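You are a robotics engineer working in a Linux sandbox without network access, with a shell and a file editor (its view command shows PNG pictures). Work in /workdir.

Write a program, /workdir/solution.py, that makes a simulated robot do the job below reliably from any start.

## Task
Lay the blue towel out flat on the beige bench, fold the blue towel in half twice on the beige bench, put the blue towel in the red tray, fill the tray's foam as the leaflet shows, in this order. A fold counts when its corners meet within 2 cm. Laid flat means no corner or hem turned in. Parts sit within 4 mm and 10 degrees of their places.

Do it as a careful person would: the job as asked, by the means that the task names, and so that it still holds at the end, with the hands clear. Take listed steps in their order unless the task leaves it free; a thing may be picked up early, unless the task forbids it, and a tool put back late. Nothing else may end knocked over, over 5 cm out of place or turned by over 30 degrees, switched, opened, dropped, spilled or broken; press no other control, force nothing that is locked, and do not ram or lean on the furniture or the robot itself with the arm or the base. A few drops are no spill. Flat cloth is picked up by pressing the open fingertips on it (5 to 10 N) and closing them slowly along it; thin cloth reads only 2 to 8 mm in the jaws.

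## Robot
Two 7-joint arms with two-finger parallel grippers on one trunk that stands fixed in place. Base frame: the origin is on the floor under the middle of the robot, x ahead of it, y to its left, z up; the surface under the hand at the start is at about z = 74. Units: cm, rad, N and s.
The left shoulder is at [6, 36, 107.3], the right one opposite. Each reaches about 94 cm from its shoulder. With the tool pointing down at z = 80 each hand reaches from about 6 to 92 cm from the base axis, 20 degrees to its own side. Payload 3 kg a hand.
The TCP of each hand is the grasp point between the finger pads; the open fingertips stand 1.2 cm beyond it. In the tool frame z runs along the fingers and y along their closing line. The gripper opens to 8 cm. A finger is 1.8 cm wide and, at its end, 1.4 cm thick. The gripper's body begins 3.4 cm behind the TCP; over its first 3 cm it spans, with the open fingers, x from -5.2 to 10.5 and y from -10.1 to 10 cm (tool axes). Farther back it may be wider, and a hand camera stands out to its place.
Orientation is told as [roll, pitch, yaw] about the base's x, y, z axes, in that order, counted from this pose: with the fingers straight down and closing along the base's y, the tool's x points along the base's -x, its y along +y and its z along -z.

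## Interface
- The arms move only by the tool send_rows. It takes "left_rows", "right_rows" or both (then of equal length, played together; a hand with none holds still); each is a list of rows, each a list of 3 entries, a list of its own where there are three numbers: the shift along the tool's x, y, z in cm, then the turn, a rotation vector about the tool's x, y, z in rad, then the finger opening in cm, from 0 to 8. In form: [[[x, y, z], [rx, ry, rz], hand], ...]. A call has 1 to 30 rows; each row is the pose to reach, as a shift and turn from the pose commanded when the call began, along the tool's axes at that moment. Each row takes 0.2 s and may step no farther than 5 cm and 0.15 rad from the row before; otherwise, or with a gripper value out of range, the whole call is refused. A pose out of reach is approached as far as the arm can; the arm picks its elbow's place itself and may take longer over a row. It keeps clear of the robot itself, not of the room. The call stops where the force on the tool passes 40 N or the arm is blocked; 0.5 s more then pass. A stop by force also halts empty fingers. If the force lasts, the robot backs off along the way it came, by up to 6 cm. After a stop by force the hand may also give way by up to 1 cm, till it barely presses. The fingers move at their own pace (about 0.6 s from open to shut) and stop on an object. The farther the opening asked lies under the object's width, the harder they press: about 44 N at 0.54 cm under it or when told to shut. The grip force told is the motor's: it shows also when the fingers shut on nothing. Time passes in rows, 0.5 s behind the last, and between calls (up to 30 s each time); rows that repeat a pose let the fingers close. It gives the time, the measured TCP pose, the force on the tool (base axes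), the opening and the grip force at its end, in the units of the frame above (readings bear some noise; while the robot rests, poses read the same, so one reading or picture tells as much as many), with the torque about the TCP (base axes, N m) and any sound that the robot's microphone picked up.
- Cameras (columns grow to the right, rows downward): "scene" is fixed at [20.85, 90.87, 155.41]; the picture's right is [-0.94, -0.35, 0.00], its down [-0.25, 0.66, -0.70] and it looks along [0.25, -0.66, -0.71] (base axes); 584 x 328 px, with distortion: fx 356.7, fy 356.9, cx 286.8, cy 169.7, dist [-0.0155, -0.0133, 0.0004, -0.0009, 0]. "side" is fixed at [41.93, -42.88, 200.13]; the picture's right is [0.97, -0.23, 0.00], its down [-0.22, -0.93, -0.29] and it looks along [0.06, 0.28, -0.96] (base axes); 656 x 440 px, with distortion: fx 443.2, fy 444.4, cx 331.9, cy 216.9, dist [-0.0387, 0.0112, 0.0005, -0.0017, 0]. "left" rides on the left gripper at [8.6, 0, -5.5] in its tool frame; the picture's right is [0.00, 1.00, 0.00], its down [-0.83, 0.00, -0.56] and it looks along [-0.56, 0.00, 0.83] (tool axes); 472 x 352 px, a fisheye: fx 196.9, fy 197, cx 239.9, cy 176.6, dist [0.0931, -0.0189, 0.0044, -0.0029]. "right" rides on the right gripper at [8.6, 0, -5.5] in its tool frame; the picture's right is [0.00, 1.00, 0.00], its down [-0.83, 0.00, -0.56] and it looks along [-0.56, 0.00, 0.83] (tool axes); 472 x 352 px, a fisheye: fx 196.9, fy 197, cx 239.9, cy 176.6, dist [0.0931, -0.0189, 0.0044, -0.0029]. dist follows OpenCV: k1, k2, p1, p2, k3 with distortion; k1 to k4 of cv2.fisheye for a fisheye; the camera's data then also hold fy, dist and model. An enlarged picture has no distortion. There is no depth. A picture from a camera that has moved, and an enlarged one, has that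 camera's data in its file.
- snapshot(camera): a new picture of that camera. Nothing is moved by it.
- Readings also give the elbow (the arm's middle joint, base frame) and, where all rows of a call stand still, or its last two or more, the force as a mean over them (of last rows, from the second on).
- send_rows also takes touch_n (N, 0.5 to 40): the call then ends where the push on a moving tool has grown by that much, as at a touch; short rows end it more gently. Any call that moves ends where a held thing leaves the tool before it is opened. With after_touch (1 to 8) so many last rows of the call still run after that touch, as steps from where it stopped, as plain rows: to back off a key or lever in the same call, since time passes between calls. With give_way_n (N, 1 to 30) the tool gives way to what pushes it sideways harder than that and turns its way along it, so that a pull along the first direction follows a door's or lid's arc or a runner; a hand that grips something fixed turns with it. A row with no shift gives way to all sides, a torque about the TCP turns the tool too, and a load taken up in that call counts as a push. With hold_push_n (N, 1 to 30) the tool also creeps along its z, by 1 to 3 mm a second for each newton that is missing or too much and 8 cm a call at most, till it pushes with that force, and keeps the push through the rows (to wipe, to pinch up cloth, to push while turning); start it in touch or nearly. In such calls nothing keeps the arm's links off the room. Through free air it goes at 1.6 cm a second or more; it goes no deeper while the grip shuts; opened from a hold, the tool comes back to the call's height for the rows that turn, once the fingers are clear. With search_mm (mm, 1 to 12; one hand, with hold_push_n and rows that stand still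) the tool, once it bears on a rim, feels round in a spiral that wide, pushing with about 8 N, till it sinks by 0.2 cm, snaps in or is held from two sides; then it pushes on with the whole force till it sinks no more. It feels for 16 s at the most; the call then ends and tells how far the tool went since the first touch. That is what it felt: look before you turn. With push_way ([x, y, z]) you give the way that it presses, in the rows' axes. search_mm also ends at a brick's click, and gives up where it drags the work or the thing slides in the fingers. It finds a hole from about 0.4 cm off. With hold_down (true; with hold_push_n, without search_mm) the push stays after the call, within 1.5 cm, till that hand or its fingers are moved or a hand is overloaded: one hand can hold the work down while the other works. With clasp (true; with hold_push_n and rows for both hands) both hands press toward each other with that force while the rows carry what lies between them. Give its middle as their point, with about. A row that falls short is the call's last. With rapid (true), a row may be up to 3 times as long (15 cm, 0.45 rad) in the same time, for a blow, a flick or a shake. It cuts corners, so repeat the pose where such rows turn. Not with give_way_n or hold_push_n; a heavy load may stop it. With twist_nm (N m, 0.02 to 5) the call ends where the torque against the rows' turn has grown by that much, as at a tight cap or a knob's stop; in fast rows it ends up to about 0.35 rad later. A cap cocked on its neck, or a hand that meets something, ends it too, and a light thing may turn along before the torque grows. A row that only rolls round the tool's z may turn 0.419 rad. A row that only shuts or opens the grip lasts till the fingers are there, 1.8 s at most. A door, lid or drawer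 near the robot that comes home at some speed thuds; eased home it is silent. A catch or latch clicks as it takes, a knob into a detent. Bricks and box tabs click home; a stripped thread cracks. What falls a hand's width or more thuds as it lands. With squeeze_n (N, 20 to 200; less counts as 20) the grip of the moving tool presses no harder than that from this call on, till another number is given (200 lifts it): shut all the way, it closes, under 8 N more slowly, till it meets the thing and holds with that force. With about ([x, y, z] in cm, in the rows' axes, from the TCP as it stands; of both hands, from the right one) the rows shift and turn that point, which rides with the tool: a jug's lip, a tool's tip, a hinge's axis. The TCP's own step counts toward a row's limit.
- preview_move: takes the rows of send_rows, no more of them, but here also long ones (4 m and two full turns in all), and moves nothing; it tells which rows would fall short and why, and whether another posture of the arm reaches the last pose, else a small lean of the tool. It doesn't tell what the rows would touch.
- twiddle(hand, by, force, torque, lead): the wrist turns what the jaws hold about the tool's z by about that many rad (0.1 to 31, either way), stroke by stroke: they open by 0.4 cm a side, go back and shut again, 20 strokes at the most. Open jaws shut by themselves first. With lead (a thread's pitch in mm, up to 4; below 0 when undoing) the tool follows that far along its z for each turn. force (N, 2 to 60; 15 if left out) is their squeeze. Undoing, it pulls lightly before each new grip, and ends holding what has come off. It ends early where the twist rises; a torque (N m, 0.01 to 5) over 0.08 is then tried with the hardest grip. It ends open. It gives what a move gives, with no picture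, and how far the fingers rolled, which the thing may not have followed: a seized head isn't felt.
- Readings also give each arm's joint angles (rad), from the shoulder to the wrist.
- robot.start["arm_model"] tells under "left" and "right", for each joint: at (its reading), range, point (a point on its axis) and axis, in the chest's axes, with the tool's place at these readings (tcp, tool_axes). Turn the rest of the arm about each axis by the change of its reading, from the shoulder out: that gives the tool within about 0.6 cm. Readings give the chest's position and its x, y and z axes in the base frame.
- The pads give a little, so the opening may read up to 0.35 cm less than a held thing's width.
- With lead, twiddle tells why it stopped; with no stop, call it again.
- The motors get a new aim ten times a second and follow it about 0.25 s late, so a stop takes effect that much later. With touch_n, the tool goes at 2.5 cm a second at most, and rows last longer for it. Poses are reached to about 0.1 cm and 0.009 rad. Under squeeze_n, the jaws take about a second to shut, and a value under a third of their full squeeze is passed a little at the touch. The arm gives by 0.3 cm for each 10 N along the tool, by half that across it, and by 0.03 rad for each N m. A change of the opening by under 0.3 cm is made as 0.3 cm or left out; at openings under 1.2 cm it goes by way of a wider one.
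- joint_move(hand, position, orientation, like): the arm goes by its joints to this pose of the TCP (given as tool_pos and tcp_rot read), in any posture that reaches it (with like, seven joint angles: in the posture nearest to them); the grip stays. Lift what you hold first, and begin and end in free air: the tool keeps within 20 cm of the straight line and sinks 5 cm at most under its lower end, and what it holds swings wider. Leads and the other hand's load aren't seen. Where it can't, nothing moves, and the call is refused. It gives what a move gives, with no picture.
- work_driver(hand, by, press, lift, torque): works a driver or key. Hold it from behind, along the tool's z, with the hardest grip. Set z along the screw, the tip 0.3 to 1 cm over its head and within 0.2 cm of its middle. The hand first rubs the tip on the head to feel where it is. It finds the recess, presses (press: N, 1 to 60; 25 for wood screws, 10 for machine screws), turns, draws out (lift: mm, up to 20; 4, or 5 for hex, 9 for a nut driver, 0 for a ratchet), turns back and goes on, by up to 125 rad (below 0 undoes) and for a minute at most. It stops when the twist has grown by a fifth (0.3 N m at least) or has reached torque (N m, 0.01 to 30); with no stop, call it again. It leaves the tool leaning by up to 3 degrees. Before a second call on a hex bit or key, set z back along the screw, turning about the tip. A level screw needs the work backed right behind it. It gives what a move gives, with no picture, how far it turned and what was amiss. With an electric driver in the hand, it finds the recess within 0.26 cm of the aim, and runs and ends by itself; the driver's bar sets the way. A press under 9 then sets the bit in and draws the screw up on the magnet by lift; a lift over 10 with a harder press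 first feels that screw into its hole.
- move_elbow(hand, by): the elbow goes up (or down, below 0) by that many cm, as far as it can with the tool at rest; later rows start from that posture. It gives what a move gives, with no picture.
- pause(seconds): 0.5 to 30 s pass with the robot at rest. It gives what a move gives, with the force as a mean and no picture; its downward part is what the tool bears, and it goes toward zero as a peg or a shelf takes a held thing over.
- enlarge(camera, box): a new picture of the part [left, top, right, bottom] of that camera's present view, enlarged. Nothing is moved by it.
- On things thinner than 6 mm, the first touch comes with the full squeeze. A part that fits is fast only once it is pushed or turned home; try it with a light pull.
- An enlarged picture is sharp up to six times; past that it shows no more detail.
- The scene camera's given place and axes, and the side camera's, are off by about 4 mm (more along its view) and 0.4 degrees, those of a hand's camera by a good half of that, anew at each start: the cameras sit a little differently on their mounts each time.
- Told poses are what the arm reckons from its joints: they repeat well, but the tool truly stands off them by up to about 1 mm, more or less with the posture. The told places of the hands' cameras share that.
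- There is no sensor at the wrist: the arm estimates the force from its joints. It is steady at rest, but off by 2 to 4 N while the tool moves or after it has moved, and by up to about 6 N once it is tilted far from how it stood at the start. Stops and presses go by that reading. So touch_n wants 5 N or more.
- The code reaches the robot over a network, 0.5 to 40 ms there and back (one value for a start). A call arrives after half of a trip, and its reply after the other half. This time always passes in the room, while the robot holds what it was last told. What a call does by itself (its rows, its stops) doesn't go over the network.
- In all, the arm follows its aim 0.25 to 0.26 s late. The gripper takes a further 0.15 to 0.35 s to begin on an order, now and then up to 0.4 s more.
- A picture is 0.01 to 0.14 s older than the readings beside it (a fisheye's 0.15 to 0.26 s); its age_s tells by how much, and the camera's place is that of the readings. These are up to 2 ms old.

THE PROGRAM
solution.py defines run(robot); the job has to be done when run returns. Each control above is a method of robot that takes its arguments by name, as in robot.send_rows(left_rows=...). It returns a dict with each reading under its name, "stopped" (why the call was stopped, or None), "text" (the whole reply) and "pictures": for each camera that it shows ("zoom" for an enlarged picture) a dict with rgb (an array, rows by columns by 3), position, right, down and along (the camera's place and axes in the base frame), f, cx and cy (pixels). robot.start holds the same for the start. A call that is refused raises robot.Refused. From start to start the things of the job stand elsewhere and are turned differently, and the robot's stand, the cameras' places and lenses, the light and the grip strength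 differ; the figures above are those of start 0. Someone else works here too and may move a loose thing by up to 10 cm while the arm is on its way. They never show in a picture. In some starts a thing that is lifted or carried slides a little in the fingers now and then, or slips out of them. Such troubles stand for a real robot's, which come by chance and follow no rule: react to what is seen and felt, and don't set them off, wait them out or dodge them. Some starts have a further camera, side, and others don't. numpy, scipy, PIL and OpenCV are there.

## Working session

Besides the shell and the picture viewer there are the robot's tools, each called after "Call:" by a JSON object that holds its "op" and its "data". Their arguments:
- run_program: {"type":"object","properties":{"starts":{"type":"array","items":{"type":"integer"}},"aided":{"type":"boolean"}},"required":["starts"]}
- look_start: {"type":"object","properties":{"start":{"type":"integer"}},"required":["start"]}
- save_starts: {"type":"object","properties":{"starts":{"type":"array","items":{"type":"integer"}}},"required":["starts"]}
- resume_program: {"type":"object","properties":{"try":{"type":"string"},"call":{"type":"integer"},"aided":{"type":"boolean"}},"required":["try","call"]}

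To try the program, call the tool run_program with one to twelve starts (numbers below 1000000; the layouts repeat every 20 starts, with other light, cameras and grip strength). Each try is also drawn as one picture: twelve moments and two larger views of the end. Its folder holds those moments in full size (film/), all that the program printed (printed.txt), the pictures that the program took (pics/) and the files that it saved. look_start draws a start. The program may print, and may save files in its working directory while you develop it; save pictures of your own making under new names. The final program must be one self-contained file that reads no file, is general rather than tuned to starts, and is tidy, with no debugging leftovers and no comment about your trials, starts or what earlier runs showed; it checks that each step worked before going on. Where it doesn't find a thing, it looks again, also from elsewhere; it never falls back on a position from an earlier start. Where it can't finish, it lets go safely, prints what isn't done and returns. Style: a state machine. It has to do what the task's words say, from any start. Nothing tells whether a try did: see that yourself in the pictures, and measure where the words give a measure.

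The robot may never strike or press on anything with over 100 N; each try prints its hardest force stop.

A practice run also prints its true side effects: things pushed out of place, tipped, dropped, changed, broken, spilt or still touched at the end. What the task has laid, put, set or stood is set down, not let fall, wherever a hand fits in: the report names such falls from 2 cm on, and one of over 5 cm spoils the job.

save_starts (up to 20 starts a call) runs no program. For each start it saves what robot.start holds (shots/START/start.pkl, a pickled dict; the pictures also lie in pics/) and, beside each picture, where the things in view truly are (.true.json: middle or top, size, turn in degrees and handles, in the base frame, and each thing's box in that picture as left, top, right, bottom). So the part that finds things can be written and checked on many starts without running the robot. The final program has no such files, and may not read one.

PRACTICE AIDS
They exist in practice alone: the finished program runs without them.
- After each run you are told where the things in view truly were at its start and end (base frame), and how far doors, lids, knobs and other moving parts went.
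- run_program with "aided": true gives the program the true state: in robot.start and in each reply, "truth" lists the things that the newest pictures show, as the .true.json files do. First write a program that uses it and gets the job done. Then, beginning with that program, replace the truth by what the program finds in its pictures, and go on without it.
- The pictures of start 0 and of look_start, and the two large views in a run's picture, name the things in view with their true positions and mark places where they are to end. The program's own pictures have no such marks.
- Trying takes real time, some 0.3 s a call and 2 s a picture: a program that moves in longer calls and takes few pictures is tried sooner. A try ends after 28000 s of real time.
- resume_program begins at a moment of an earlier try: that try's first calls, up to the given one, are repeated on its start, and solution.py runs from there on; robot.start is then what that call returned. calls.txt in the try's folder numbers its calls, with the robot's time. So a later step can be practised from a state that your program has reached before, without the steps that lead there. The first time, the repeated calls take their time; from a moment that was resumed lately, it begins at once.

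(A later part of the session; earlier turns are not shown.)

```bash
cd /workdir && cat src/4_towel.py
```

```text
# ---------------------------------------------------------------- the towel's outline

def evened(rim):
    """A rim smoothed, anticlockwise, in steps of 0.2 cm."""
    if cv2.contourArea(rim.astype(np.float32), True) < 0:
        rim = rim[::-1]
    rim = gaussian_filter1d(rim, 1.5, axis=0, mode="wrap")
    rim = np.vstack([rim, rim[:1]])
    run = np.r_[0, np.cumsum(norm(np.diff(rim, axis=0)))]
    return np.stack([np.interp(np.arange(0, run[-1], 0.2), run, rim[:, k]) for k in (0, 1)], 1)


def area(rim):
    return cv2.contourArea(rim.astype(np.float32))


def bends(rim, span):
    a, b = rim - np.roll(rim, span, 0), np.roll(rim, -span, 0) - rim
    return np.arctan2(a[:, 0] * b[:, 1] - a[:, 1] * b[:, 0], (a * b).sum(1))


def tips(rim):
    sharp = bends(rim, 5)
    return [i for i in range(len(rim)) if sharp[i] > 0.5 and sharp[i] == sharp.take(range(i - 6, i + 7), mode="wrap").max()]


def hems(rim):
    """Stretches of the rim that may be a whole hem, best first: (score, first index, last index)."""
    sharp, wide = bends(rim, 5), bends(rim, 12)
    found = []
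    for i, j in product(tips(rim), repeat=2):
        count = (j - i) % len(rim)
        if 110 < count < 190:
            between = sharp.take(range(i + 8, i + count - 7), mode="wrap")
            rough = (np.maximum(-between - 0.2, 0) + np.maximum(between - 0.6, 0)).sum()
            score = sum(min(wide[k], 1.5) + 0.5 * min(sharp[k], 1.3) for k in (i, j))
            found.append((score - 0.2 * abs(count * 0.2 - 32) - 0.2 * rough, i, j))
    return sorted(found, reverse=True)


def chord(rim, point, direction):
    """Where a line through a point leaves the rim, backward and forward, as distances along it."""
    along = (rim[np.abs((rim - point) @ perp(direction)) < 0.4] - point) @ direction
    need(len(along) > 1 and np.ptp(along) > 2, "the towel is not where its outline suggests")
    middle = (along.min() + along.max()) / 2
    return along[along < middle].mean(), along[along > middle].mean()


def corner_of(rim, u, v):
    """Where the two sides of a rim that face along u and along v meet."""
    a, b = rim @ u, rim @ v
    x, y = a[np.argmax(a + b)], b[np.argmax(a + b)]
    first, second = (a > x - 2) & (np.abs(b - y + 2.5) < 1.2), (b > y - 2) & (np.abs(a - x + 2.5) < 1.2)
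    return u * (np.median(a[first]) if first.any() else x) + v * (np.median(b[second]) if second.any() else y)


class Rectangle:
    """The rectangle along the sides of a rim; u points roughly ahead and v to the left."""

    def __init__(self, rim):
        self.rim = rim
        self.centre, _, angle = cv2.minAreaRect(rim.astype(np.float32))
        self.u = towards(wrap(np.radians(angle), np.pi / 2))
        for _ in range(2):
            sides = []
            for d in (self.u, perp(self.u), -self.u, -perp(self.u)):
                out, along = (rim - self.centre) @ d, (rim - self.centre) @ perp(d)
                side = (out > 0.3 * out.max()) & (np.abs(along) < 0.33 * np.ptp(along))
                sides.append(np.polyfit(along[side], out[side], 1) if side.sum() > 5 else (0, out.max()))
            slope, out = np.transpose(sides)
            self.centre = self.centre + self.u * (out[0] - out[2]) / 2 + perp(self.u) * (out[1] - out[3]) / 2
            self.u = towards(heading(self.u) - np.median(slope))
        self.v, self.size = perp(self.u), out[:2] + out[2:]

    def corner_gap(self):
        """How far the rim is from the rectangle's corners, at most."""
        corners = self.centre + grid([-0.5, 0.5], [-0.5, 0.5]).reshape(-1, 2) * self.size @ np.array([self.u, self.v])
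        return norm(self.rim[:, None] - corners).min(0).max()


def grooves(view, rim, margin):
    """The area of the dark lines that hems and pleats draw inside a rim, farther in than a margin."""
    inside = cv2.fillPoly(np.zeros(view.seen.shape, np.uint8), [((rim - view.origin) / view.res).astype(np.int32)], 1)
    deep = cv2.distanceTransform(inside, cv2.DIST_L2, 5) * view.res > margin
    shade = np.log(cv2.GaussianBlur(view.rgb[..., 1:].sum(-1) + 20, (0, 0), 1.0))
    groove = cv2.morphologyEx(shade, cv2.MORPH_BLACKHAT, cv2.getStructuringElement(cv2.MORPH_ELLIPSE, (7, 7)))
    return (deep & (groove > 0.05)).sum() * view.res ** 2


# least and most of the short and of the long side, widest gap at a corner, most groove
NEAT = (((32.0, 35.0), (32.0, 35.0), 1.1, np.inf), ((15.5, 17.5), (32.0, 34.8), 1.3, 1.0), ((15.5, 17.6), (15.5, 17.9), 1.4, 1.0))


def is_neat(view, rim, folds):
    """Whether the towel lies flat, or folded so many times with its corners together."""
    box, (*sides, gap, groove) = Rectangle(rim), NEAT[folds]
    return (all(low < size < high for size, (low, high) in zip(sorted(box.size), sides)) and area(rim) > 0.96 * box.size.prod()
            and box.corner_gap() < gap and grooves(view, rim, 1.8) < groove)


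# ---------------------------------------------------------------- handling the towel

ELBOW_OUT = (-0.7, 1.1, 1.4, 2.1, -1.1, 1.4, -0.3)
ELBOW_AHEAD = (-0.3, 0.9, 1.1, 2.6, -2.1, 1.0, 1.3)
ELBOW_UP = (0.0, 0.1, 0.0, 2.1, 0.0, 0.9, 0.0)
ABREAST = {"left": -np.pi / 2, "right": np.pi / 2}
PRESS_Z = BENCH_Z + 1.1
SPLAY = 0.25
TILT = 0.33
OVER, JUT = -3, 1.9
TRAIL = ((0, 91.2), (1, 88.2), (5, 85.7), (13.7, 78.5), (17.2, 76.6))


class Scoop(NamedTuple):
    """How a hand takes several layers at once."""
    bite: float         # from the cloth's end to the pinning finger
    inset: float        # from the cloth's side to that finger
    level: float        # the height over the bench that it is pressed down to
    tilt: float = 0.0   # the hand's lean, which takes the pushing finger below the bench's edge
    drop: float = 0.0   # or else how much lower that finger goes, on the bench
    ease: float = 0.0   # how far the hand rises while it shuts


def pair(centre, z, span, splay=0.0, back=0.0, turn=0.0):
    """Waypoints for both hands abreast, leaning apart and back toward the robot; turn swings the pair round."""
    out = {h: towards(turn + SIGN[h] * np.pi / 2) for h in HANDS}
    return {h: way(centre + out[h] * span / 2, z, ABREAST[h] + turn, leaning(out[h], splay) + leaning(-AHEAD, back)) for h in HANDS}


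def pinning(hand, pin, turn, tilt, gap):
    """The waypoint, one of a pair abreast, at which the far finger's tip rests on a point; tilt lowers the near finger."""
    u = towards(turn)
    yaw, lean = ABREAST[hand] + turn, leaning(SIGN[hand] * perp(u), SPLAY) + leaning(-u, tilt)
    place = pin - frame(yaw, lean) @ vec(0.9, SIGN[hand] * gap / 2, 1.2)
    return way(place, place[2], yaw, lean, gap)


class Towel:
    """The two-handed work on the towel."""

    def __init__(self, rig, bench):
        self.rig, self.bench = rig, bench
        self.centre = self.lane = self.scene = self.hint = None

    def ready(self, like):
        """Puts the arms, well above the bench, in a posture."""
        rig, waiting = self.rig, set(HANDS)
        for hand in HANDS * 2:
            if hand in waiting:
                place = (self.bench.edge + 17, self.bench.home[1] + 25 + SIGN[hand] * 22)
                with suppress(rig.robot.Refused):
                    rig.attempt(**{hand: way(z=max(92, rig.aim[hand][2]), grip=8)})
                    rig.posture(hand, way(place, 104, ABREAST[hand] * (like is ELBOW_OUT), (0, 0)), like)
                    waiting.remove(hand)
        need(not waiting, "an arm cannot get into its posture")

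    def stand_back(self):
        """Takes both hands up off the towel, and the left one aside."""
        rig, paths = self.rig, {}
        for hand, pose in rig.aim.items():
            y = SIGN[hand] * max(SIGN[hand] * pose[1], SIGN[hand] * self.centre[1] + 14)
            up = way((np.clip(pose[0], 44, self.bench.edge + 20), y), max(94, pose[2]), pose[3], (0, 0), pose[6])
            paths[hand] = [way(z=max(pose[2], min(pose[2] + 4, 83))), in_reach(hand, up, 27)]
        paths["left"].append(way((max(46, self.bench.edge + 10), self.lane + 38), 108, -0.9, (0, 0), 8))
        rig.move(**paths)

    def view(self, half=21, height=116):
        """The towel's rim as seen from above."""
        rig, bench = self.rig, self.bench
        self.stand_back()
        for _ in range(3):
            rig.move(hold=1, right=rig.overhead("right", (min(self.centre[0] - 2, bench.edge + 22), self.centre[1]), height))
            view = rig.look("right", self.centre, half, BENCH_Z + 0.2)
            rims = view.patches(is_towel(*view.tint(bench.paper["right"])), 30)
            if rims:
                middle = (rims[0].min(0) + rims[0].max(0)) / 2
                whole = np.abs(rims[0] - self.centre).max() < half + 0.5
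                self.centre = middle
                if whole:
                    self.scene = view
                    return evened(rims[0])
            half, height = half + 6, min(height + 8, 126)
        raise Setback("the towel is not in sight")

    def reachable(self, *pairs):
        return {h: [in_reach(h, filled(p[h], self.rig.aim[h]), 27) for p in pairs] for h in HANDS}

    def sweep(self, *pairs, **arguments):
        """Moves both hands, with the towel, through pairs of waypoints."""
        self.rig.move(**self.reachable(*pairs), **arguments)

    # ----- taking hold

    def stances(self, hand, xy, yaw, opening):
        """Ways to set open fingertips on a point, square to a yaw and clear of the things around: (cost, waypoint)."""
        obstacles, found = self.bench.obstacles(), []
        for quarter, lean in product((-1, 0, 1, 2), (0, -0.25, 0.25, 0.5)):
            turn = ABREAST[hand] + wrap(yaw + quarter * np.pi / 2 - ABREAST[hand])
            pose = way(xy, PRESS_Z + 0.7 * abs(lean), turn, leaning(towards(turn), lean), opening)
            on_bench = xy[0] - self.bench.edge > max(2, 0.8 + abs(np.sin(turn)) * (opening / 2 + 0.7))
            if on_bench and room(pose, obstacles) > 0.5 and 25 < norm(stretch_of(hand, pose)) < 71.3:
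                found.append((abs(turn - ABREAST[hand]) + 2 * abs(lean) + lean + 0.8 * abs(quarter), pose))
        return found

    def approach(self, grasps):
        """Paths that bring the hands from well above to just over their grasps, the right one ahead of the left."""
        paths = {}
        for hand, grasp in grasps.items():
            start, top = self.rig.aim[hand], 103 if hand == "left" and grasp[0] > self.bench.leaflet[0] - 12 else 90
            high, low = (in_reach(hand, filled(way(z=min(z, start[2])), grasp), 27) for z in (top, 84))
            paths[hand] = [high if hand == "right" else 0.7 * start + 0.3 * high, high, low, filled(way(z=grasp[2] + 2), grasp)]
        return paths

    def press(self, grasps):
        """Brings the fingertips down on the towel."""
        rig = self.rig
        rig.move(**{h: filled(way(z=g[2] + 0.9), g) for h, g in grasps.items()})
        rig.rub(step=0.25, hold=1, **grasps)
        print('  press', [(round(rig.pos[h][2] - g[2], 2), round(rig.force[h][2])) for h, g in grasps.items()], end='') #DEV

    def pinch(self, grasps):
        """Gathers a ridge of cloth between the fingers and lifts it a little."""
        self.press(grasps)
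        closing = {h: [filled(way(grip=gap), g) for gap in (*np.linspace(g[6], 1.4, 5)[1:], 0, 0, 0)] for h, g in grasps.items()}
        self.rig.rub(options={"squeeze_n": 200}, **closing)
        self.lift(list(grasps), vec(0, 0))

    def lift(self, hands, shift):
        rig = self.rig
        if max(rig.width[h] for h in hands) > 0.5:
            rig.fingers(**{h: 0 for h in hands})
        rig.rub(step=1.0, **{h: way(rig.aim[h][:2] + shift, BENCH_Z + 4.5, grip=0) for h in hands})
        print(' lifted', [rig.width[h] for h in hands]) #DEV
        need(min(rig.width[h] for h in hands) > 0.12, "a hand missed the towel")

    def tauten(self, poses, spans):
        """Draws the hands apart, through the waypoints that poses gives for each span, till the towel pulls; gives the span before."""
        rig, pulls = self.rig, []
        for span in spans:
            self.sweep(poses(span), hold=1)
            pulls.append((rig.force["right"] - rig.force["left"]) @ unit(rig.pos["left"] - rig.pos["right"]))
            if pulls[-1] - pulls[0] > 5:
                break
        print('  span %.1f' % span, np.round(pulls).astype(int)) #DEV
        return spans[len(pulls) - 2]

    # ----- laying it flat

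    def hem_grasps(self, rim, candidates):
        """Grasps at the ends of the first hem that both hands can get at, and the turns that bring it across; or None."""
        for _, *ends in candidates:
            options, turns = [], {}
            for hand, (k, sense) in zip(HANDS, sorted(zip(ends, (1, -1)), key=lambda end: -rim[end[0], 1])):
                along = unit(rim[(k + sense * 22) % len(rim)] - rim[(k + sense * 3) % len(rim)])
                turns[hand] = wrap(heading(along) - ABREAST[hand])
                options.append(self.stances(hand, rim[k] + 1.8 * along + 1.5 * sense * perp(along), ABREAST[hand] + turns[hand], 4.0))
            for left, right in sorted(product(*options), key=lambda both: both[0][0] + both[1][0])[:12]:
                grasps = {"left": left[1], "right": right[1]}
                apart = min(room(left[1], shell(right[1])), room(right[1], shell(left[1])))
                if apart > 1.5 and self.rig.feasible(**self.approach(grasps)):
                    print('  hem %.1f' % _, [np.round(g[:6] - [self.bench.edge, self.lane, 74, 0, 0, 0], 1) for g in grasps.values()]) #DEV
                    return grasps, turns

    def spread(self, grasps, turns):
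        """Lifts the towel by the ends of a hem and lays it toward the robot, till that hem hangs over the bench's edge."""
        self.rig.move(**self.approach(grasps))
        self.pinch(grasps)
        yaws = {h: np.clip(g[3] - turns[h], *sorted((0, ABREAST[h]))) for h, g in grasps.items()}

        def held(x, z, span, back=0.0):
            return {h: filled(way(yaw=yaws[h]), p) for h, p in pair(vec(self.bench.edge + x, self.lane), z, span, back=back).items()}

        self.sweep({h: way(z=86) for h in HANDS}, held(22, 109, 19))
        span = self.tauten(lambda s: held(22, 109, s), (20, 22.5, 24.5, 26, 27, 28, 29, 30))
        self.sweep(held(36, 107, span, 0.45), hold=3)
        self.sweep(held(35, 103, span, 0.45), held(28, 99, span, 0.2), held(8, 81, span), step=2.5)
        self.sweep(held(OVER, 78.5, span) if span > 25 and self.trails_far() else held(6, 78, span), step=2.5, hold=1)
        self.rig.fingers(left=[2, 4, 5, 5], right=[2, 4, 5, 5])
        self.centre = vec(self.bench.edge + 14, self.lane)

    def trails_far(self):
        """Whether enough of the held towel lies on the bench to keep it there when its hem hangs over the edge."""
        blue = False
        for hand in HANDS:
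            view = TopView(self.rig.robot.snapshot(camera=hand)["pictures"][hand], (self.bench.edge + 31, self.lane), (9, 20), res=0.4)
            blue = blue | is_towel(*view.tint(self.bench.paper[hand])) & view.seen
            print('  far', hand, int((is_towel(*view.tint(self.bench.paper[hand])) & view.seen).sum() * 0.16), end='') #DEV
        print() #DEV
        return blue.sum() * view.res ** 2 > 120

    def draw_out(self, rim):
        """Draws the towel away from the robot under two fingertips on its far hem, which pulls it straight."""
        box, obstacles, grasps, goals = Rectangle(rim), self.bench.obstacles(), {}, {}
        for hand in HANDS:
            for aside in SIGN[hand] * np.arange(min(box.size[1] / 2 - 2, 14.5), 3, -1):
                goal = in_reach(hand, way((self.bench.edge + TOWEL_SIDE + 1.2, self.lane + aside), PRESS_Z, 0, (0, 0), 0.5))
                goal[2] += 0.1 + 0.7 * norm(goal[4:6])
                point = box.centre + box.v * aside
                grasps[hand], goals[hand] = filled(way(point + box.u * (chord(rim, point, box.u)[1] - 1.6)), goal), goal
                if min(room(goal, obstacles), room(grasps[hand], obstacles)) > 1:
                    break
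        self.rig.move(**self.approach(grasps))
        self.press(grasps)
        self.rig.rub(step=0.8, hold=1, **goals)
        print(' drawn', [self.rig.force[h] for h in HANDS], aside) #DEV
        self.centre = vec(self.bench.edge + 19, self.lane)

    def shake_out(self, rim):
        """Hangs the towel by the sharpest corner that a hand can get at and trails it out on the bench."""
        rig, sharp, edge = self.rig, bends(rim, 10), self.bench.edge
        options = []
        for k, hand in product(tips(rim), HANDS):
            inward = unit(rim[(k + 10) % len(rim)] + rim[k - 10] - 2 * rim[k])
            point = rim[k] + 2.6 * inward
            options += [(0.3 * cost - sharp[k] + 0.04 * norm(point - self.hint), hand, grasp)
                        for cost, grasp in self.stances(hand, point, heading(inward), 3.6)]
        for _, hand, grasp in sorted(options, key=lambda option: option[0])[:12]:
            if rig.feasible(**self.approach({hand: grasp})):
                break
        else:
            raise Setback("no corner of the towel can be got at")
        print('  tip', hand, np.round(grasp[:6] - [edge, self.lane, 74, 0, 0, 0], 1)) #DEV
        if hand == "left":
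            self.bench.withdraw("right")
        rig.move(**{hand: [*self.approach({hand: grasp})[hand][:-1], way(z=grasp[2] + 3)]})
        rig.attempt(step=0.25, options={"touch_n": 6}, **{hand: grasp})
        grasp[2] = max(grasp[2], rig.pos[hand][2] - 0.3)
        self.pinch({hand: grasp})
        far, near = (vec(edge + x, self.lane + y) for x, y in ((min(30, 72 - edge), 15), (8, -15)))
        path = ((rig.aim[hand], 96), (far, 122), (far, 118), (0.9 * far + 0.1 * near, 110), (near, 78))
        rig.move(step=3, **{hand: [in_reach(hand, way(xy, z, ABREAST[hand], (0, 0), 0), 27) for xy, z in path]})
        rig.fingers(**{hand: [2, 4, 5, 5]})
        self.centre = (far + near) / 2

    def put_down(self):
        """Lays whatever the hands hold of the towel on the bench."""
        rig = self.rig
        hands = [h for h in HANDS if rig.aim[h][6] == 0]
        if any(rig.width[h] > 0.12 and rig.pos[h][2] > 81 for h in hands):
            middle = np.mean([rig.aim[h][:3] for h in hands], 0)
            near = 6 + middle[0] - min(rig.aim[h][0] for h in hands)
            ahead = max(near, min(8 + 0.6 * (middle[2] - 78), 24))
            shifts = (vec(self.bench.edge + x, self.lane, z) - middle for x, z in ((ahead, middle[2]), (near, 78.5)))
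            poses = [{h: filled(way(rig.aim[h][:2] + shift[:2], rig.aim[h][2] + shift[2]), rig.aim[h]) for h in hands} for shift in shifts]
            rig.attempt(step=3, **{h: [in_reach(h, p[h], 27) for p in poses] for h in hands})
            self.centre = vec(self.bench.edge + 16, self.lane)

    # ----- folding

    def strip_place(self):
        """The middle and heading for the doubled towel, so that one corner juts over the bench's edge and the hands have room at both ends."""
        bench = self.bench
        side, obstacles, options = bench.berth()[1] + 11.5, bench.obstacles(), []
        for y, turn in product(side + np.arange(10, 30), np.arange(-0.55, -0.2, 0.05)):
            u, v = towards(turn), perp(towards(turn))
            end = vec(bench.edge - JUT + turn, y) + v * TOWEL_SIDE / 4
            grips = {h: pinning(h, vec(*(end + u * 2.5 + SIGN[h] * v * 7.6), BENCH_Z), turn, TILT * (h == "right"), 2) for h in HANDS}
            margins = (*((norm(stretch_of(h, grips[h])) - 24) / 2 for h in HANDS), y + TOWEL_SIDE * u[1] - side - 1,
                       room(pair(end + u * 31, 77, 13.4, SPLAY, turn=turn)["left"], obstacles))
            options.append((min(*margins, 2) - abs(turn + 0.35) - 0.01 * y, end + u * TOWEL_SIDE / 2, turn, margins))
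        print('  place', np.round(max(options, key=lambda option: option[0])[3], 1)) #DEV
        return max(options, key=lambda option: option[0])[1:3]

    def fold_once(self, rim):
        """Lifts the flat towel by the ends of its midline, swings it round and lays it down doubled, moving to the left."""
        bench, box = self.bench, Rectangle(rim)
        bench.edge = find_edge(self.scene, bench.paper["right"], bench.edge + 1.5, 3, self.lane + np.arange(-18, 18))
        right, left = chord(rim, box.centre, box.v)
        middle, span, turn = box.centre + box.v * (left + right) / 2, left - right - 2.8, heading(box.u)
        goal, slant = self.strip_place()
        grasps = {h: filled(p, way(grip=4.4)) for h, p in pair(middle, PRESS_Z, span, turn=turn).items()}
        self.rig.move(**self.approach(grasps))
        self.pinch(grasps)
        self.sweep(pair(middle, 86, span - 1, turn=turn), pair(middle, 93, span - 1.2), step=2.5)
        span = self.tauten(lambda s: pair(middle, 93, s), span + vec(-0.8, -0.2, 0.4, 1.0))
        forward = perp(towards(slant))
        start = goal - forward * 11
        for turn in slant + np.pi / 2 * vec(1, -1) * (1 if goal[1] < -2 else -1):
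            swing = [pair(middle + (start - middle) * k, 93, span - 0.3, turn=turn * k) for k in np.linspace(0, 1, 7)[1:]]
            laying = [pair(start + forward * run, z, span, turn=turn) for run, z in TRAIL]
            overswing = pair(start, 93, span, turn=1.1 * turn)
            if self.rig.feasible(**self.reachable(*swing[1::2], overswing, *laying[::2], pair(goal + forward * 9, 77, span, turn=turn))):
                break
            print('not', turn, self.rig.preview[:300]) #DEV
        self.sweep(*swing, turn=0.1, hold=3)
        self.sweep(*laying, step=2)
        self.lay_down(forward, 0.0)
        self.centre = goal

    def lay_down(self, forward, thickness, opening=4.0, drag=0.0):
        """Lowers the held cloth, drags it taut and opens the leading fingers; the hands move and open by turns, as grippers lag."""
        rig = self.rig
        ends = {h: in_reach(h, filled(way(rig.aim[h][:2] + forward * drag), rig.aim[h]), 0) for h in HANDS}
        rig.rub(step=0.3, **{h: [way(z=PRESS_Z + 0.55 + thickness + 0.7 * norm(end[4:6]), lean=end[4:6]), way(end)] for h, end in ends.items()})
        if V.get('pics') and thickness: rig.robot.enlarge(camera='right', box=[110, 100, 370, 270]); rig.robot.tw('down') #DEV
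        paths = {h: [] for h in HANDS}
        for hand, gap in product(HANDS, np.linspace(1.3, opening, 4)):
            paths[hand] += [way(grip=gap), in_reach(hand, filled(way(rig.aim[hand][:2] + forward * gap / 2, grip=gap), rig.aim[hand]), 0)]
        rig.rub(hold=1, **paths)
        if V.get('pics') and thickness: rig.robot.enlarge(camera='right', box=[110, 100, 370, 270]); rig.robot.tw('open') #DEV

    def scoop(self, rim, scoops, deeper=0.0):
        """Takes every layer of the near end at both corners: one finger of each hand pins it and the other pushes it against that.

        The right hand goes first, while the left one keeps the top layer from creeping toward it. To take it deeper, both
        then stand the end up and come down over it, so that a hollow crease is above the pads and cannot prop them apart."""
        rig, box = self.rig, Rectangle(rim)
        turn, end = heading(box.u), box.centre - box.u * (box.size[0] / 2 - 3)
        sides = dict(zip(HANDS[::-1], chord(rim, end, box.v)))
        pins = {}
        for hand, aside in sides.items():
            hem = chord(rim, end + box.v * (aside - SIGN[hand] * 2.3), box.u)[0]
            pins[hand] = end + box.u * (hem + scoops[hand].bite) + box.v * (aside - SIGN[hand] * scoops[hand].inset)

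        def pose(hand, gap, up=0.0, grip=None):
            how = scoops[hand]
            waypoint = pinning(hand, vec(*pins[hand], BENCH_Z + how.level + up), turn, how.tilt + how.drop / (gap + 1.4), gap)
            return filled(way(grip=grip), waypoint)

        def above(hand, waypoint):
            high = filled(way(waypoint[:2] + box.u * 4 + SIGN[hand] * box.v * 2, 88), waypoint)
            return [in_reach(hand, high, 0), in_reach(hand, filled(way(z=waypoint[2] + 3), waypoint), 0)]

        def closing(hand, wide):
            gaps = np.linspace(wide, 1.3, 1 + int(2.2 * (wide - 1.3)))
            steps = [pose(hand, gap, grip=grip) for wider, gap in zip(gaps, gaps[1:]) for grip in (wider, gap)]
            return steps + [pose(hand, 0.5, up * scoops[hand].ease, grip) for grip, up in ((1.3, 0.3), (0, 0.3), (0, 1), (0, 1))]

        starts = {h: pose(h, 1.3 + scoops[h].bite) for h in HANDS}
        for ahead in (0, 5, 10, 15) if scoops["right"].tilt else ():
            with suppress(rig.robot.Refused):
                high = above("right", starts["right"])[0]
                rig.posture("right", filled(way(high[:2] + AHEAD * ahead, 88 + ahead / 2), high), ELBOW_AHEAD)
                break
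        for back, aside in product((6, 9, 12), np.arange(7, 14, 1.5)):
            point = end + box.u * (box.size[0] - back) + box.v * (sides["right"] + aside)
            weight = in_reach("left", pinning("left", vec(*point, BENCH_Z + scoops["left"].level - 0.08), turn, 0, 2))
            if rig.feasible(left=[*above("left", weight), weight + vec(0, -0.7, 0, 0, 0, 0, 0)], right=[*above("right", starts["right"]), pose("right", 0.5)]):
                break
            print('   no', back, aside, rig.preview[:200].replace('\n', ' ')) #DEV
        print('  aside', back, aside, weight[4:6], end='') #DEV
        rig.move(left=above("left", weight), right=above("right", starts["right"]))
        self.press({"left": weight, "right": starts["right"]})
        rig.rub(options={"squeeze_n": 200}, left=weight, right=closing("right", starts["right"][6]))
        rig.rub(left=[way(z=weight[2] + 4), filled(way(z=weight[2] + 4), starts["left"])])
        self.press({"left": starts["left"]})
        rig.rub(options={"squeeze_n": 200}, left=closing("left", starts["left"][6]), right=rig.aim["right"])
        print(' shut', [rig.width[h] for h in HANDS], end='') #DEV
        if deeper:
            rig.fingers(left=0, right=0)
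            pins = {h: pin + box.u * deeper for h, pin in pins.items()}
            rig.rub(step=0.7, **{h: pose(h, 1.0, deeper, 0) for h in HANDS})
            rig.rub(step=1.0, **{h: [way(grip=2.3), pose(h, 2.3, deeper), pose(h, 2.3, 0.5), *closing(h, 2.3)] for h in HANDS})
        self.lift(HANDS, box.u * 2.8)
        if V.get('pics'): rig.robot.enlarge(camera='right', box=[110, 100, 370, 270]); rig.robot.tw('lifted') #DEV
        return sides["left"] - sides["right"] - scoops["left"].inset - scoops["right"].inset - 1.4

    def far_corner(self, box, expected):
        """Where the right hand, on its way there, sees the doubled towel's far right corner."""
        view = self.rig.look("right", expected + box.v * 2, 7, BENCH_Z + 0.25, 0.07)
        around = box_distance((view.xy - expected) @ np.array([box.u, box.v]).T - (0, 2), (5, 5)) < 0
        rims = view.patches(is_towel(*view.tint(self.bench.paper["right"])) & around, 12)
        corner = corner_of(rims[0], box.u, -box.v) if rims else expected
        print('  corner', corner - expected) #DEV
        return corner if norm(corner - expected) < 3 else expected

    def fold_twice(self, rim):
        """Carries the jutting end of the doubled towel over onto its far end."""
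        box = Rectangle(rim)
        turn, corner = heading(box.u), corner_of(rim, box.u, -box.v)
        bite = np.clip((self.bench.edge - rim[:, 0].min() + 0.6) / box.u[0], 2.3, 3.3)
        scoops = {"left": Scoop(2.3, 1.4, 0.0, drop=0.27, ease=0.45), "right": Scoop(bite, 0.8, 0.0, tilt=TILT, ease=0.45)}
        print('  jut %.2f' % (self.bench.edge - rim[:, 0].min()), 'edge %.2f' % (self.bench.edge - self.rig.robot.edge)) #DEV
        span = self.scoop(rim, scoops)

        def arc(*points):
            end = corner + box.v * (span / 2 + 1.25)
            return ({h: pair(end - box.u * (short + scoops[h].bite), z, span, SPLAY, turn=turn)[h] for h in HANDS} for short, z in points)

        self.sweep(*arc((20, 84.2), (14.2, 88.2), (10, 87.1), (6, 84)), step=1.5, hold=2)
        corner = self.far_corner(box, corner)
        if V.get('pics'): self.rig.robot.tw('arc'); print('   seen', corner - self.rig.robot.o[:2]) #DEV
        self.sweep(*arc((1.5, 79.2), (0, 77.4)), step=1.5)
        self.lay_down(box.u, 0.45)
        self.centre = box.centre + box.u * 8.3

    # ----- stowing

    def stow(self, rim):
        """Takes the folded towel by the ends of its crease and trails it into the tray's compartment."""
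        box, tray, bite = Rectangle(rim), self.bench.tray, 6.2
        span = self.scoop(rim, {"left": Scoop(3.8, 1.4, 0.05, drop=0.36), "right": Scoop(3.8, 1.1, 0.05, drop=0.36)}, bite - 3.8)
        goal, u = posed(COMPARTMENT, tray)[:2], towards(tray[3])

        def held(ahead, z, span):
            return pair(goal + u * ahead, z, span, SPLAY, turn=tray[3])

        self.sweep(*(pair(box.centre + box.u * ahead, z, span, SPLAY, turn=heading(box.u)) for ahead, z in ((3, 84), (5, 88), (5, 94))), step=2.5)
        self.sweep(held(5, 94, span - 0.5), step=3.5)
        span = self.tauten(lambda s: held(5, 94, s), span + vec(-0.5, 0.1, 0.7, 1.3))
        self.sweep(held(9, 97 - bite, span), step=2, hold=3)
        if V.get('pics'): self.rig.robot.enlarge(camera='right', box=[110, 40, 370, 270]); self.rig.robot.tw('hung') #DEV
        trail = ((9, 95.5 - bite), (8, 93 - bite), (4.6, 89.3 - bite), (bite - 6.0, 79.5), (bite - 7.1, 77.6))
        self.sweep(*(held(ahead, z, span) for ahead, z in trail), step=1.2)
        self.lay_down(-u, 0.8, 5.0, drag=2.7)
        self.centre = goal
```

```bash
cd /workdir && cat src/5_job.py && cat src/1_see.py
```

```text
# ---------------------------------------------------------------- the job

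STEPS = ("lay the towel flat", "fold it twice", "put it in the tray", "fill the foam", "put the tray back")

# state: (how often it may be entered, where to go on after a setback in it)
STATES = {
    "survey": (3, "survey"),
    "clear": (8, "clear"),
    "make_room": (12, "make_room"),
    "assess": (40, "make_room"),
    "spread": (12, "make_room"),
    "draw_out": (14, "make_room"),
    "shake_out": (10, "make_room"),
    "fold_once": (7, "make_room"),
    "fold_twice": (7, "make_room"),
    "stow": (6, "make_room"),
    "dock": (10, "dock"),
    "fill": (20, "dock"),
    "seat": (6, "dock"),
    "tidy": (3, "tidy"),
}


class Job:
    """The state machine: each state does its step, checks it and names the next state."""

    def __init__(self, robot):
        self.robot, self.rig = robot, Rig(robot)
        self.bench = Bench(self.rig)
        self.towel = Towel(self.rig, self.bench)
        self.visits, self.misses, self.done, self.rim = Counter(), Counter(), set(), None
        self.tried, self.sitting = [], set()

    def run(self, state="survey"):
        while state:
            limit, fallback = STATES[state]
            self.visits[state] += 1
            if self.visits[state] > limit:
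                print(f"Giving up on '{state}'.")
                state = None if state in ("survey", "tidy") else "tidy"
                continue
            try:
                print('>>', state, self.mark()) #DEV
                state = getattr(self, state)()
            except (Setback, self.robot.Refused) as trouble:
                print(f"Setback in '{state}': {trouble}")
                self.let_go()
                state = fallback
        undone = [step for step in STEPS if step not in self.done]
        print("Not done: " + "; ".join(undone) if undone else "The job is done.")

    def let_go(self):
        """Puts down whatever is held and takes the open hands up."""
        rig, bench = self.rig, self.bench
        with suppress(Setback, self.robot.Refused):
            if bench.carried and rig.width[bench.carried[0]] > 1:
                bench.set_down(*bench.carried)
            elif not bench.carried and self.towel.lane is not None:
                self.towel.put_down()
        bench.carried = None
        for hand in HANDS:
            with suppress(self.robot.Refused):
                rig.fingers(**{hand: [min(8, max(rig.aim[hand][6], rig.width[hand] + 1.5, 3))] * 3})
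                rig.attempt(**{hand: in_reach(hand, filled(way(z=max(88, rig.aim[hand][2])), rig.aim[hand]))})

    # ----- making ready

    def survey(self):
        self.bench.survey()
        self.towel.lane = self.bench.home[1] + 23.7
        self.towel.centre = self.towel.hint = vec(self.bench.edge + 22, self.towel.lane + 7)
        return "clear"

    def in_the_way(self, part, pose):
        return pose[1] - part.width() / 2 < self.bench.home[1] + 53

    def clear(self):
        """Stands the parts that are in the towel's way farther off."""
        bench = self.bench
        if self.visits["clear"] > 1:
            self.towel.ready(ELBOW_UP)
        bench.find_loose()
        while True:
            blocking = [part for part, pose in bench.parts.items() if self.in_the_way(part, pose)]
            if not blocking:
                bench.withdraw("left")
                return "make_room"
            part = max(blocking, key=lambda p: p.height - 3 * self.misses[p])
            self.misses[part] += 1
            bench.shift("left", part, bench.free_spot("left", part, (bench.edge + 4, bench.leaflet[0] - 7), (bench.home[1] + 57, bench.end - 4)))
            self.misses[part] = 0

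    def make_room(self):
        """Has the tray a little to the right, and the arms ready for the towel."""
        bench, aside = self.bench, self.bench.home - vec(0, 7, 0, 0)
        if norm(bench.tray[:2] - aside[:2]) > 1.5:
            if self.visits["make_room"] > 1:
                self.towel.ready(ELBOW_UP)
            bench.slide_tray(aside)
        bench.heap = bench.heap[:0]
        self.towel.ready(ELBOW_OUT)
        return "assess"

    # ----- the towel

    def look(self, folds):
        """Looks at the towel; tells whether it lies neatly with so many folds."""
        self.rim = self.towel.view(*((13, 105) if folds == 2 else (21, 116)))
        self.info(folds) #DEV
        return is_neat(self.towel.scene, self.rim, folds)

    def juts(self):
        """Whether the doubled towel lies as the second fold needs it, with its near right corner over the bench's edge."""
        box = Rectangle(self.rim)
        return box.size[0] > box.size[1] and heading(box.u) < -0.1 and self.bench.edge - self.rim[:, 0].min() > 0.7

    def assess(self):
        """Takes up the folding where it stopped, or chooses what brings the towel nearer to lying flat."""
        flat, box = self.look(0), Rectangle(self.rim)
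        if STEPS[0] in self.done and is_neat(self.towel.scene, self.rim, 2) and self.misses["stow"] < 3:
            self.misses["stow"] += 1
            self.done.add(STEPS[1])
            return "stow"
        if STEPS[0] in self.done and is_neat(self.towel.scene, self.rim, 1) and self.juts() and self.misses["fold"] < 2:
            self.misses["fold"] += 1
            return "fold_twice"
        self.done -= set(STEPS[:3])
        self.misses["stow"] = self.misses["fold"] = 0
        near = box.centre[0] - box.size[0] / 2 - self.bench.edge
        if flat and abs(box.centre[1] - self.towel.lane) < 4 and near < 6:
            self.done.add(STEPS[0])
            self.tried = []
            return "fold_once"
        if box.size[1] > 25 and area(self.rim) > 450 and near < 1 and self.tried[-2:] != ["draw_out"] * 2:
            state = "draw_out"
        elif area(self.rim) < 320 and self.visits["fold_twice"] and "shake_out" not in self.tried[-1:]:
            state = "shake_out"
        else:
            state = "shake_out" if self.tried[-2:] == ["spread"] * 2 else "spread"
        self.tried.append(state)
        return state

    def spread(self):
        """Takes the likeliest hem; of a towel that keeps a corner turned in, one that ends at that corner."""
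        candidates = hems(self.rim)[:4]
        if area(self.rim) > 0.95 * TOWEL_SIDE ** 2:
            self.misses["flat"] += 1
            candidates = candidates if self.misses["flat"] % 2 else candidates[::-1]
        choice = self.towel.hem_grasps(self.rim, candidates)
        if not choice:
            self.tried.append("shake_out")
            return "shake_out"
        self.towel.spread(*choice)
        return "assess"

    def draw_out(self):
        self.towel.draw_out(self.rim)
        return "assess"

    def shake_out(self):
        self.towel.shake_out(self.rim)
        return "assess"

    def fold_once(self):
        self.towel.fold_once(self.rim)
        need(self.look(1), "the first fold is not neat")
        return "fold_twice"

    def fold_twice(self):
        self.towel.fold_twice(self.rim)
        need(self.look(2), "the second fold is not neat")
        self.done.add(STEPS[1])
        return "stow"

    def stow(self):
        bench = self.bench
        bench.slide_tray(bench.berth())
        need(self.look(2), "the folded towel was disturbed")
        self.towel.stow(self.rim)
        self.look(2)
        inside = box_distance((self.rim - posed(COMPARTMENT, bench.tray)[:2]) @ posed(np.eye(3), bench.tray * [0, 0, 0, 1])[:2, :2].T, (11.1, 10.7))
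        print('  inside %.1f' % inside.max(), 'groove %.1f' % grooves(self.towel.scene, self.rim, 2.2)) #DEV
        need(inside.max() < 5, "the towel is not in the tray")
        if inside.max() < 0.5 and grooves(self.towel.scene, self.rim, 2.2) < 6:
            self.done.add(STEPS[2])
        return "dock"

    # ----- the foam

    def dock(self):
        """Brings the foam within the left hand's reach, and finds it and the parts that are still to go in."""
        bench = self.bench
        self.towel.ready(ELBOW_UP)
        bench.withdraw("left")
        bench.slide_tray(bench.dock())
        bench.find_loose()
        need(not bench.lost or self.visits["dock"] > 3, "not in sight: " + ", ".join(part.name for part in bench.lost))
        if not bench.loose():
            return "tidy"
        bench.gauge_foam("left")
        return "fill"

    def fill(self):
        self.bench.insert("left", self.bench.loose()[0])
        return "seat"

    def seat(self):
        """Checks the part that went in last, and works it home if it sits askew."""
        bench, part = self.bench, self.bench.seated[-1]
        for tries in range(4):
            if bench.sits("left", part):
                self.sitting.add(part)
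                break
            if tries < 3:
                bench.reseat("left", part)
        if len(self.sitting) == len(LEAFLET_ORDER):
            self.done.add(STEPS[3])
        return "fill" if bench.loose() else "tidy"

    def tidy(self):
        """Slides the tray back to where it stood and takes the hands away."""
        bench = self.bench
        if STEPS[3] not in self.done:
            self.towel.ready(ELBOW_UP)
        bench.withdraw("left")
        bench.slide_tray(bench.home)
        self.done.add(STEPS[4])


def run(robot):
    Job(robot).run()
# ---------------------------------------------------------------- seeing

def project(cam, points):
    """Pixels of base-frame points in a picture."""
    d = np.asarray(points, float) - cam["position"]
    x, y, z = d @ cam["right"], d @ cam["down"], d @ cam["along"]
    if cam.get("model") == "fisheye":
        r = np.hypot(x, y) + 1e-9
        t = np.arctan2(r, z)
        scale = t * np.polyval([*cam["dist"][3::-1], 1], t * t) / r
    else:
        scale = 1 / np.maximum(z, 1e-3)
    return np.stack([cam["f"] * x * scale + cam["cx"], cam.get("fy", cam["f"]) * y * scale + cam["cy"]], -1)


class TopView:
    """A picture redrawn as a map of a level plane: columns run along x, rows along y."""

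    def __init__(self, cam, centre, half, z=BENCH_Z, res=0.1):
        half = np.broadcast_to(half, 2)
        self.eye, self.origin, self.z, self.res = vec(*cam["position"]), vec(*centre[:2]) - half, z, res
        self.xy = np.stack(np.meshgrid(*(o + np.arange(0, 2 * h, res) for o, h in zip(self.origin, half))), -1)
        uv = project(cam, np.dstack([self.xy, np.full(self.xy.shape[:2], z)])).astype(np.float32)
        self.seen = ((uv > 0) & (uv < np.array(cam["rgb"].shape[1::-1]) - 1)).all(-1)
        smooth = cv2.GaussianBlur(cam["rgb"].astype(np.float32), (0, 0), 0.8)
        self.rgb = cv2.remap(smooth, uv[..., 0], uv[..., 1], cv2.INTER_LINEAR)

    def place(self, pixels):
        return self.origin + np.asarray(pixels, float) * self.res

    def cast(self, points):
        """Where points in space show on the map."""
        d = np.asarray(points, float) - self.eye
        return self.eye[:2] + d[..., :2] * (self.z - self.eye[2]) / np.minimum(d[..., 2:], -1.0)

    def sample(self, image, points):
        pixels = (self.cast(points) - self.origin) / self.res
        return map_coordinates(image, [pixels[..., 1], pixels[..., 0]], order=1, mode="nearest")

    def silhouette(self, points, margin=0.0):
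        pixels = np.clip((self.cast(points) - self.origin) / self.res, -9999, 9999).astype(np.int32)
        mask, hull = np.zeros(self.seen.shape, np.uint8), cv2.convexHull(pixels)
        cv2.fillConvexPoly(mask, hull, 1)
        cv2.polylines(mask, [hull], True, 1, 1 + int(2 * margin / self.res))
        return mask > 0

    def tint(self, paper):
        """Redness and blueness beside the bench's own colour, and brightness beside the pixel's surroundings."""
        c = self.rgb / paper + 0.08
        around = cv2.morphologyEx(c.max(-1), cv2.MORPH_CLOSE, np.ones((int(1.7 / self.res) | 1,) * 2))
        return np.log(c[..., 0] / c[..., 1]), np.log(c[..., 2] / c[..., 1]), c.max(-1) / around

    def patches(self, mask, least, speck=0.0, gap=0.0):
        """The rims of a mask's patches of at least that area, largest first."""
        mask = (mask & self.seen).astype(np.uint8)
        for operation, size in ((cv2.MORPH_OPEN, speck), (cv2.MORPH_CLOSE, gap)):
            kernel = cv2.getStructuringElement(cv2.MORPH_ELLIPSE, (int(size / self.res) | 1,) * 2)
            mask = cv2.morphologyEx(mask, operation, kernel)
        rims = sorted(cv2.findContours(mask, cv2.RETR_LIST, cv2.CHAIN_APPROX_NONE)[0], key=cv2.contourArea)
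        return [self.place(rim[:, 0]) for rim in rims[::-1] if cv2.contourArea(rim) * self.res ** 2 > least]

    def match(self, rim, shape, z, yaws):
        """The pose at height z in which a shape best fills a rim, and the mean misfit."""
        reach = (rim @ COMPASS).max(0) + self.res / 2
        level = z + shape[:, 2].mean()
        scale = (self.eye[2] - level) / (self.eye[2] - self.z)
        guess = self.eye[:2] + (rim.mean(0) - self.eye[:2]) * scale

        def misfit(p):
            return ((self.cast(posed(shape, vec(p[0], p[1], z, p[2]))) @ COMPASS).max(0) - reach) * scale

        yaw = min(yaws, key=lambda a: misfit([*guess, a]).std())
        fit = least_squares(lambda p: np.r_[misfit(p), 0.02 * (p[2] - yaw)], [*guess, yaw],
                            loss="soft_l1", f_scale=0.05, max_nfev=30)
        return vec(fit.x[0], fit.x[1], z, fit.x[2]), np.abs(fit.fun).mean()


def bench_colour(view):
    palest = view.rgb.min(-1)
    low, high = np.percentile(palest[view.seen], [60, 80])
    return np.median(view.rgb[view.seen & (palest >= low) & (palest <= high)], 0)


def is_towel(u, v, w):
    return (u < -0.25) & (v > 0.22)


def is_tray(u, v, w):
    return (u > 0.45) & (v > -0.3)


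def is_brass(u, v, w):
    """Brass, or the glare on it."""
    return (u > -0.14) & (u < 0.3) & (v < 0.155) & ((v < -0.11) | (v > 0.045) | (u < -0.055)) & (w > 0.7)


def is_white(u, v, w):
    return np.hypot(u, v - 0.07) < 0.17


# a ring that tells a part from a speck on the bench or a shadow on the towel
PROOFS = {COUPLING: (turned((4.2, 0.85)), is_brass), LOCK: (turned((5.4, 0.45)), is_white)}


# the colour of a fallen part and the stretches of its length that have it
PAINT = {part: (part.colour, [(part.marker[:, 2].min(), part.height)]) for part in (OIL, BITS, PLUGS)}
PAINT[LOCK] = LOCK.colour, [(0, 2.1), (4.05, 4.9)]
PAINT[COUPLING] = lambda u, v, w: (u > 0.04) & (u < 0.35) & (v < -0.15), [(0, 4.2)]


def rises(view, shade, lines, across):
    """How much a shade rises across each of the lines."""
    rise = view.sample(shade, lines + across) - view.sample(shade, lines - across)
    return 0.7 * np.median(rise, -1) + 0.3 * rise.mean(-1)


def find_edge(view, paper, farthest, depth, ys):
    """The x of the bench's front edge."""
    shade, xs = np.clip((view.rgb / paper).max(-1), 0.5, 1.0), farthest - np.arange(0, depth, 0.05)
    return xs[rises(view, shade, grid(xs, ys, [BENCH_Z])[:, :, 0], vec(0.2, 0, 0)).argmax()]


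def find_bench(view, paper, tray):
    """The bench's front edge, its left end and the pose of the leaflet's lower right corner."""
    edge = find_edge(view, paper, tray[0] - 16, 15, tray[1] + np.arange(45, 75))
    shade, ys = np.clip((view.rgb / paper).max(-1), 0.57, 1.0), tray[1] + np.arange(60, 105, 0.1)
    lines = grid(edge + np.arange(2, 22), ys, [BENCH_Z])[:, :, 0].swapaxes(0, 1)
    end = ys[rises(view, shade, lines, vec(0, -0.4, 0)).argmax()]
    v = view.tint(paper)[1]
    shade = np.clip(v, 0, 0.07) * (v < 0.2)
    feet = grid(edge + np.arange(20, 44, 0.2), [end - 25], [BENCH_Z], np.arange(-0.25, 0.25, 0.01)).reshape(-1, 4)
    line = np.outer(np.arange(-15, 10, 0.5), [0, 1, 0])
    foot = feet[rises(view, shade, np.array([posed(line, f) for f in feet]), vec(0.35, 0, 0)).argmax()]
    margin = posed(grid([0.6], np.arange(0, -36, -0.2), [0])[0, :, 0], foot)
    corner = margin[np.cumsum(view.sample(shade, margin) - 0.035).argmax()]
    return edge, end, vec(corner[0] - 0.6, corner[1], BENCH_Z, foot[3])


def find_parts(view, paper, hidden, floors):
    """Poses of the upright parts that a view shows; floors gives the height to look for each at."""
    tint, found, hidden = view.tint(paper), {}, hidden.copy()
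    for part in sorted(floors, key=lambda p: (p is COUPLING, p is not OIL)):
        yaws = np.arange(0, part.period, 0.26) if part.period else [0.0]
        rims = view.patches(part.colour(*tint) & ~hidden, 0.6, speck=0.25, gap=0.1 if part is COUPLING else 0.4)
        fits = [view.match(rim, part.marker, floors[part], yaws) for rim in rims if np.ptp(rim, axis=0).max() < 12]
        if part in PROOFS:
            ring, colour = PROOFS[part]
            fits = [fit for fit in fits if colour(*(view.sample(c, posed(ring, fit[0])) for c in tint)).mean() > 0.6]
        pose, misfit = min(fits, key=lambda fit: fit[1], default=(None, np.inf))
        if misfit < 0.1 + 0.004 * (view.eye[2] - BENCH_Z):
            found[part] = pose
            hidden |= view.silhouette(posed(part.body, pose), 0.3)
        globals().get('DBG', lambda *a: 0)(part, pose, misfit)
    return found


def fallen_pattern(part):
    """Points on a fallen part's painted stretches, on the rest of its upper side, and just round it."""
    heights, radius = np.unique(part.body[:, 2]), part.width() / 2
    along, across = grid(np.arange(0.15, part.height, 0.2), np.linspace(-0.85, 0.85, 5)).reshape(-1, 2).T
    half = np.interp(along, heights, [part.body[part.body[:, 2] == z, 0].max() for z in heights])
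    top = np.c_[along, across * half, radius + (radius + 0 * half if part.period else half * np.sqrt(1 - across ** 2))]
    painted = np.any([(low < along) & (along < high) for low, high in PAINT[part][1]], 0)
    ends, sides = (along < 0.2) | (along == along.max()), np.abs(across) > 0.8
    ring = np.r_[top[ends] + np.outer(np.sign(along[ends] - 1), [0.4, 0, 0]), top[sides] * [1, 1 / 0.85, 1] + np.outer(across[sides], [0, 0.25, 0])]
    return top[painted], top[~painted], ring


def find_fallen(view, paper, hidden, part):
    """The pose of the foot of a part that lies on its side, and how well it fits the view (1 at best)."""
    tint, (paint, rest, ring) = view.tint(paper), fallen_pattern(part)
    coloured = PAINT[part][0](*tint) & ~hidden
    plain = np.clip((np.abs(tint[1] + 0.02) - 0.035) / 0.04, 0, 1) * ~coloured
    colour, other = (cv2.GaussianBlur(shade.astype(np.float32), (0, 0), 0.12 / view.res) for shade in (coloured, plain))

    def misfit(p):
        def mean(shade, points):
            return view.sample(shade, posed(points, vec(p[0], p[1], BENCH_Z, p[2]))).mean()

        return mean(colour, ring) - mean(colour, paint) * (0.6 + 0.4 * mean(other, rest) - mean(colour, rest) if len(rest) else 1)

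    guesses = []
    for rim in view.patches(coloured, 1.5, speck=0.25)[:3]:
        middle = view.eye[:2] + (rim.mean(0) - view.eye[:2]) * (view.eye[2] - BENCH_Z - part.width()) / (view.eye[2] - view.z)
        guesses += [vec(*(middle - towards(yaw) * np.mean(PAINT[part][1][0])), yaw) for yaw in np.arange(24) * np.pi / 12]
    fits = [minimize(misfit, p, method="Nelder-Mead", options={"initial_simplex": p + np.diag([0, 0.3, 0.3, 0.1])[:, 1:], "maxfev": 90})
            for p in sorted(guesses, key=misfit)[:6]]
    best = min(fits, key=lambda fit: fit.fun, default=None)
    return (vec(best.x[0], best.x[1], BENCH_Z, wrap(best.x[2])), -best.fun) if best else (None, 0.0)


def pocket_distance(part, xy, tray):
    """Signed distance of level points from a pocket's wall."""
    pocket = pocket_of(part, tray)
    along = towards(pocket[3])
    offsets = (xy - pocket[:2]) @ np.array([along, perp(along)]).T
    return box_distance(offsets, part.hole) if part.period else norm(offsets) - part.hole[0]


def pocket_rays(view, tray, parts):
    """For each empty pocket in view, the sight lines that graze what shows of its yellow floor."""
    yellow = view.rgb[..., :2].min(-1) - view.rgb[..., 2]
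    rays = {}
    for part in parts:
        near = (pocket_distance(part, view.xy, tray) < 0.8) & view.seen
        floor = yellow[near & (yellow > 12)]
        if floor.size * view.res ** 2 > 0.4:
            for rim in view.patches(near & (yellow > 0.45 * np.median(floor)), 0.3)[:1]:
                rays[part] = np.c_[rim, np.full(len(rim), view.z)][::2] - view.eye
    return rays


def pocket_misfit(eye, rays, tray):
    """How far such sight lines miss their pocket's rim or the foot of its wall."""
    return np.concatenate([np.maximum(*(pocket_distance(part, (eye + r * (z - eye[2]) / r[:, 2:])[:, :2], tray)
                                        for z in (FOAM_Z, POCKET_Z))) for part, r in rays.items()])
```

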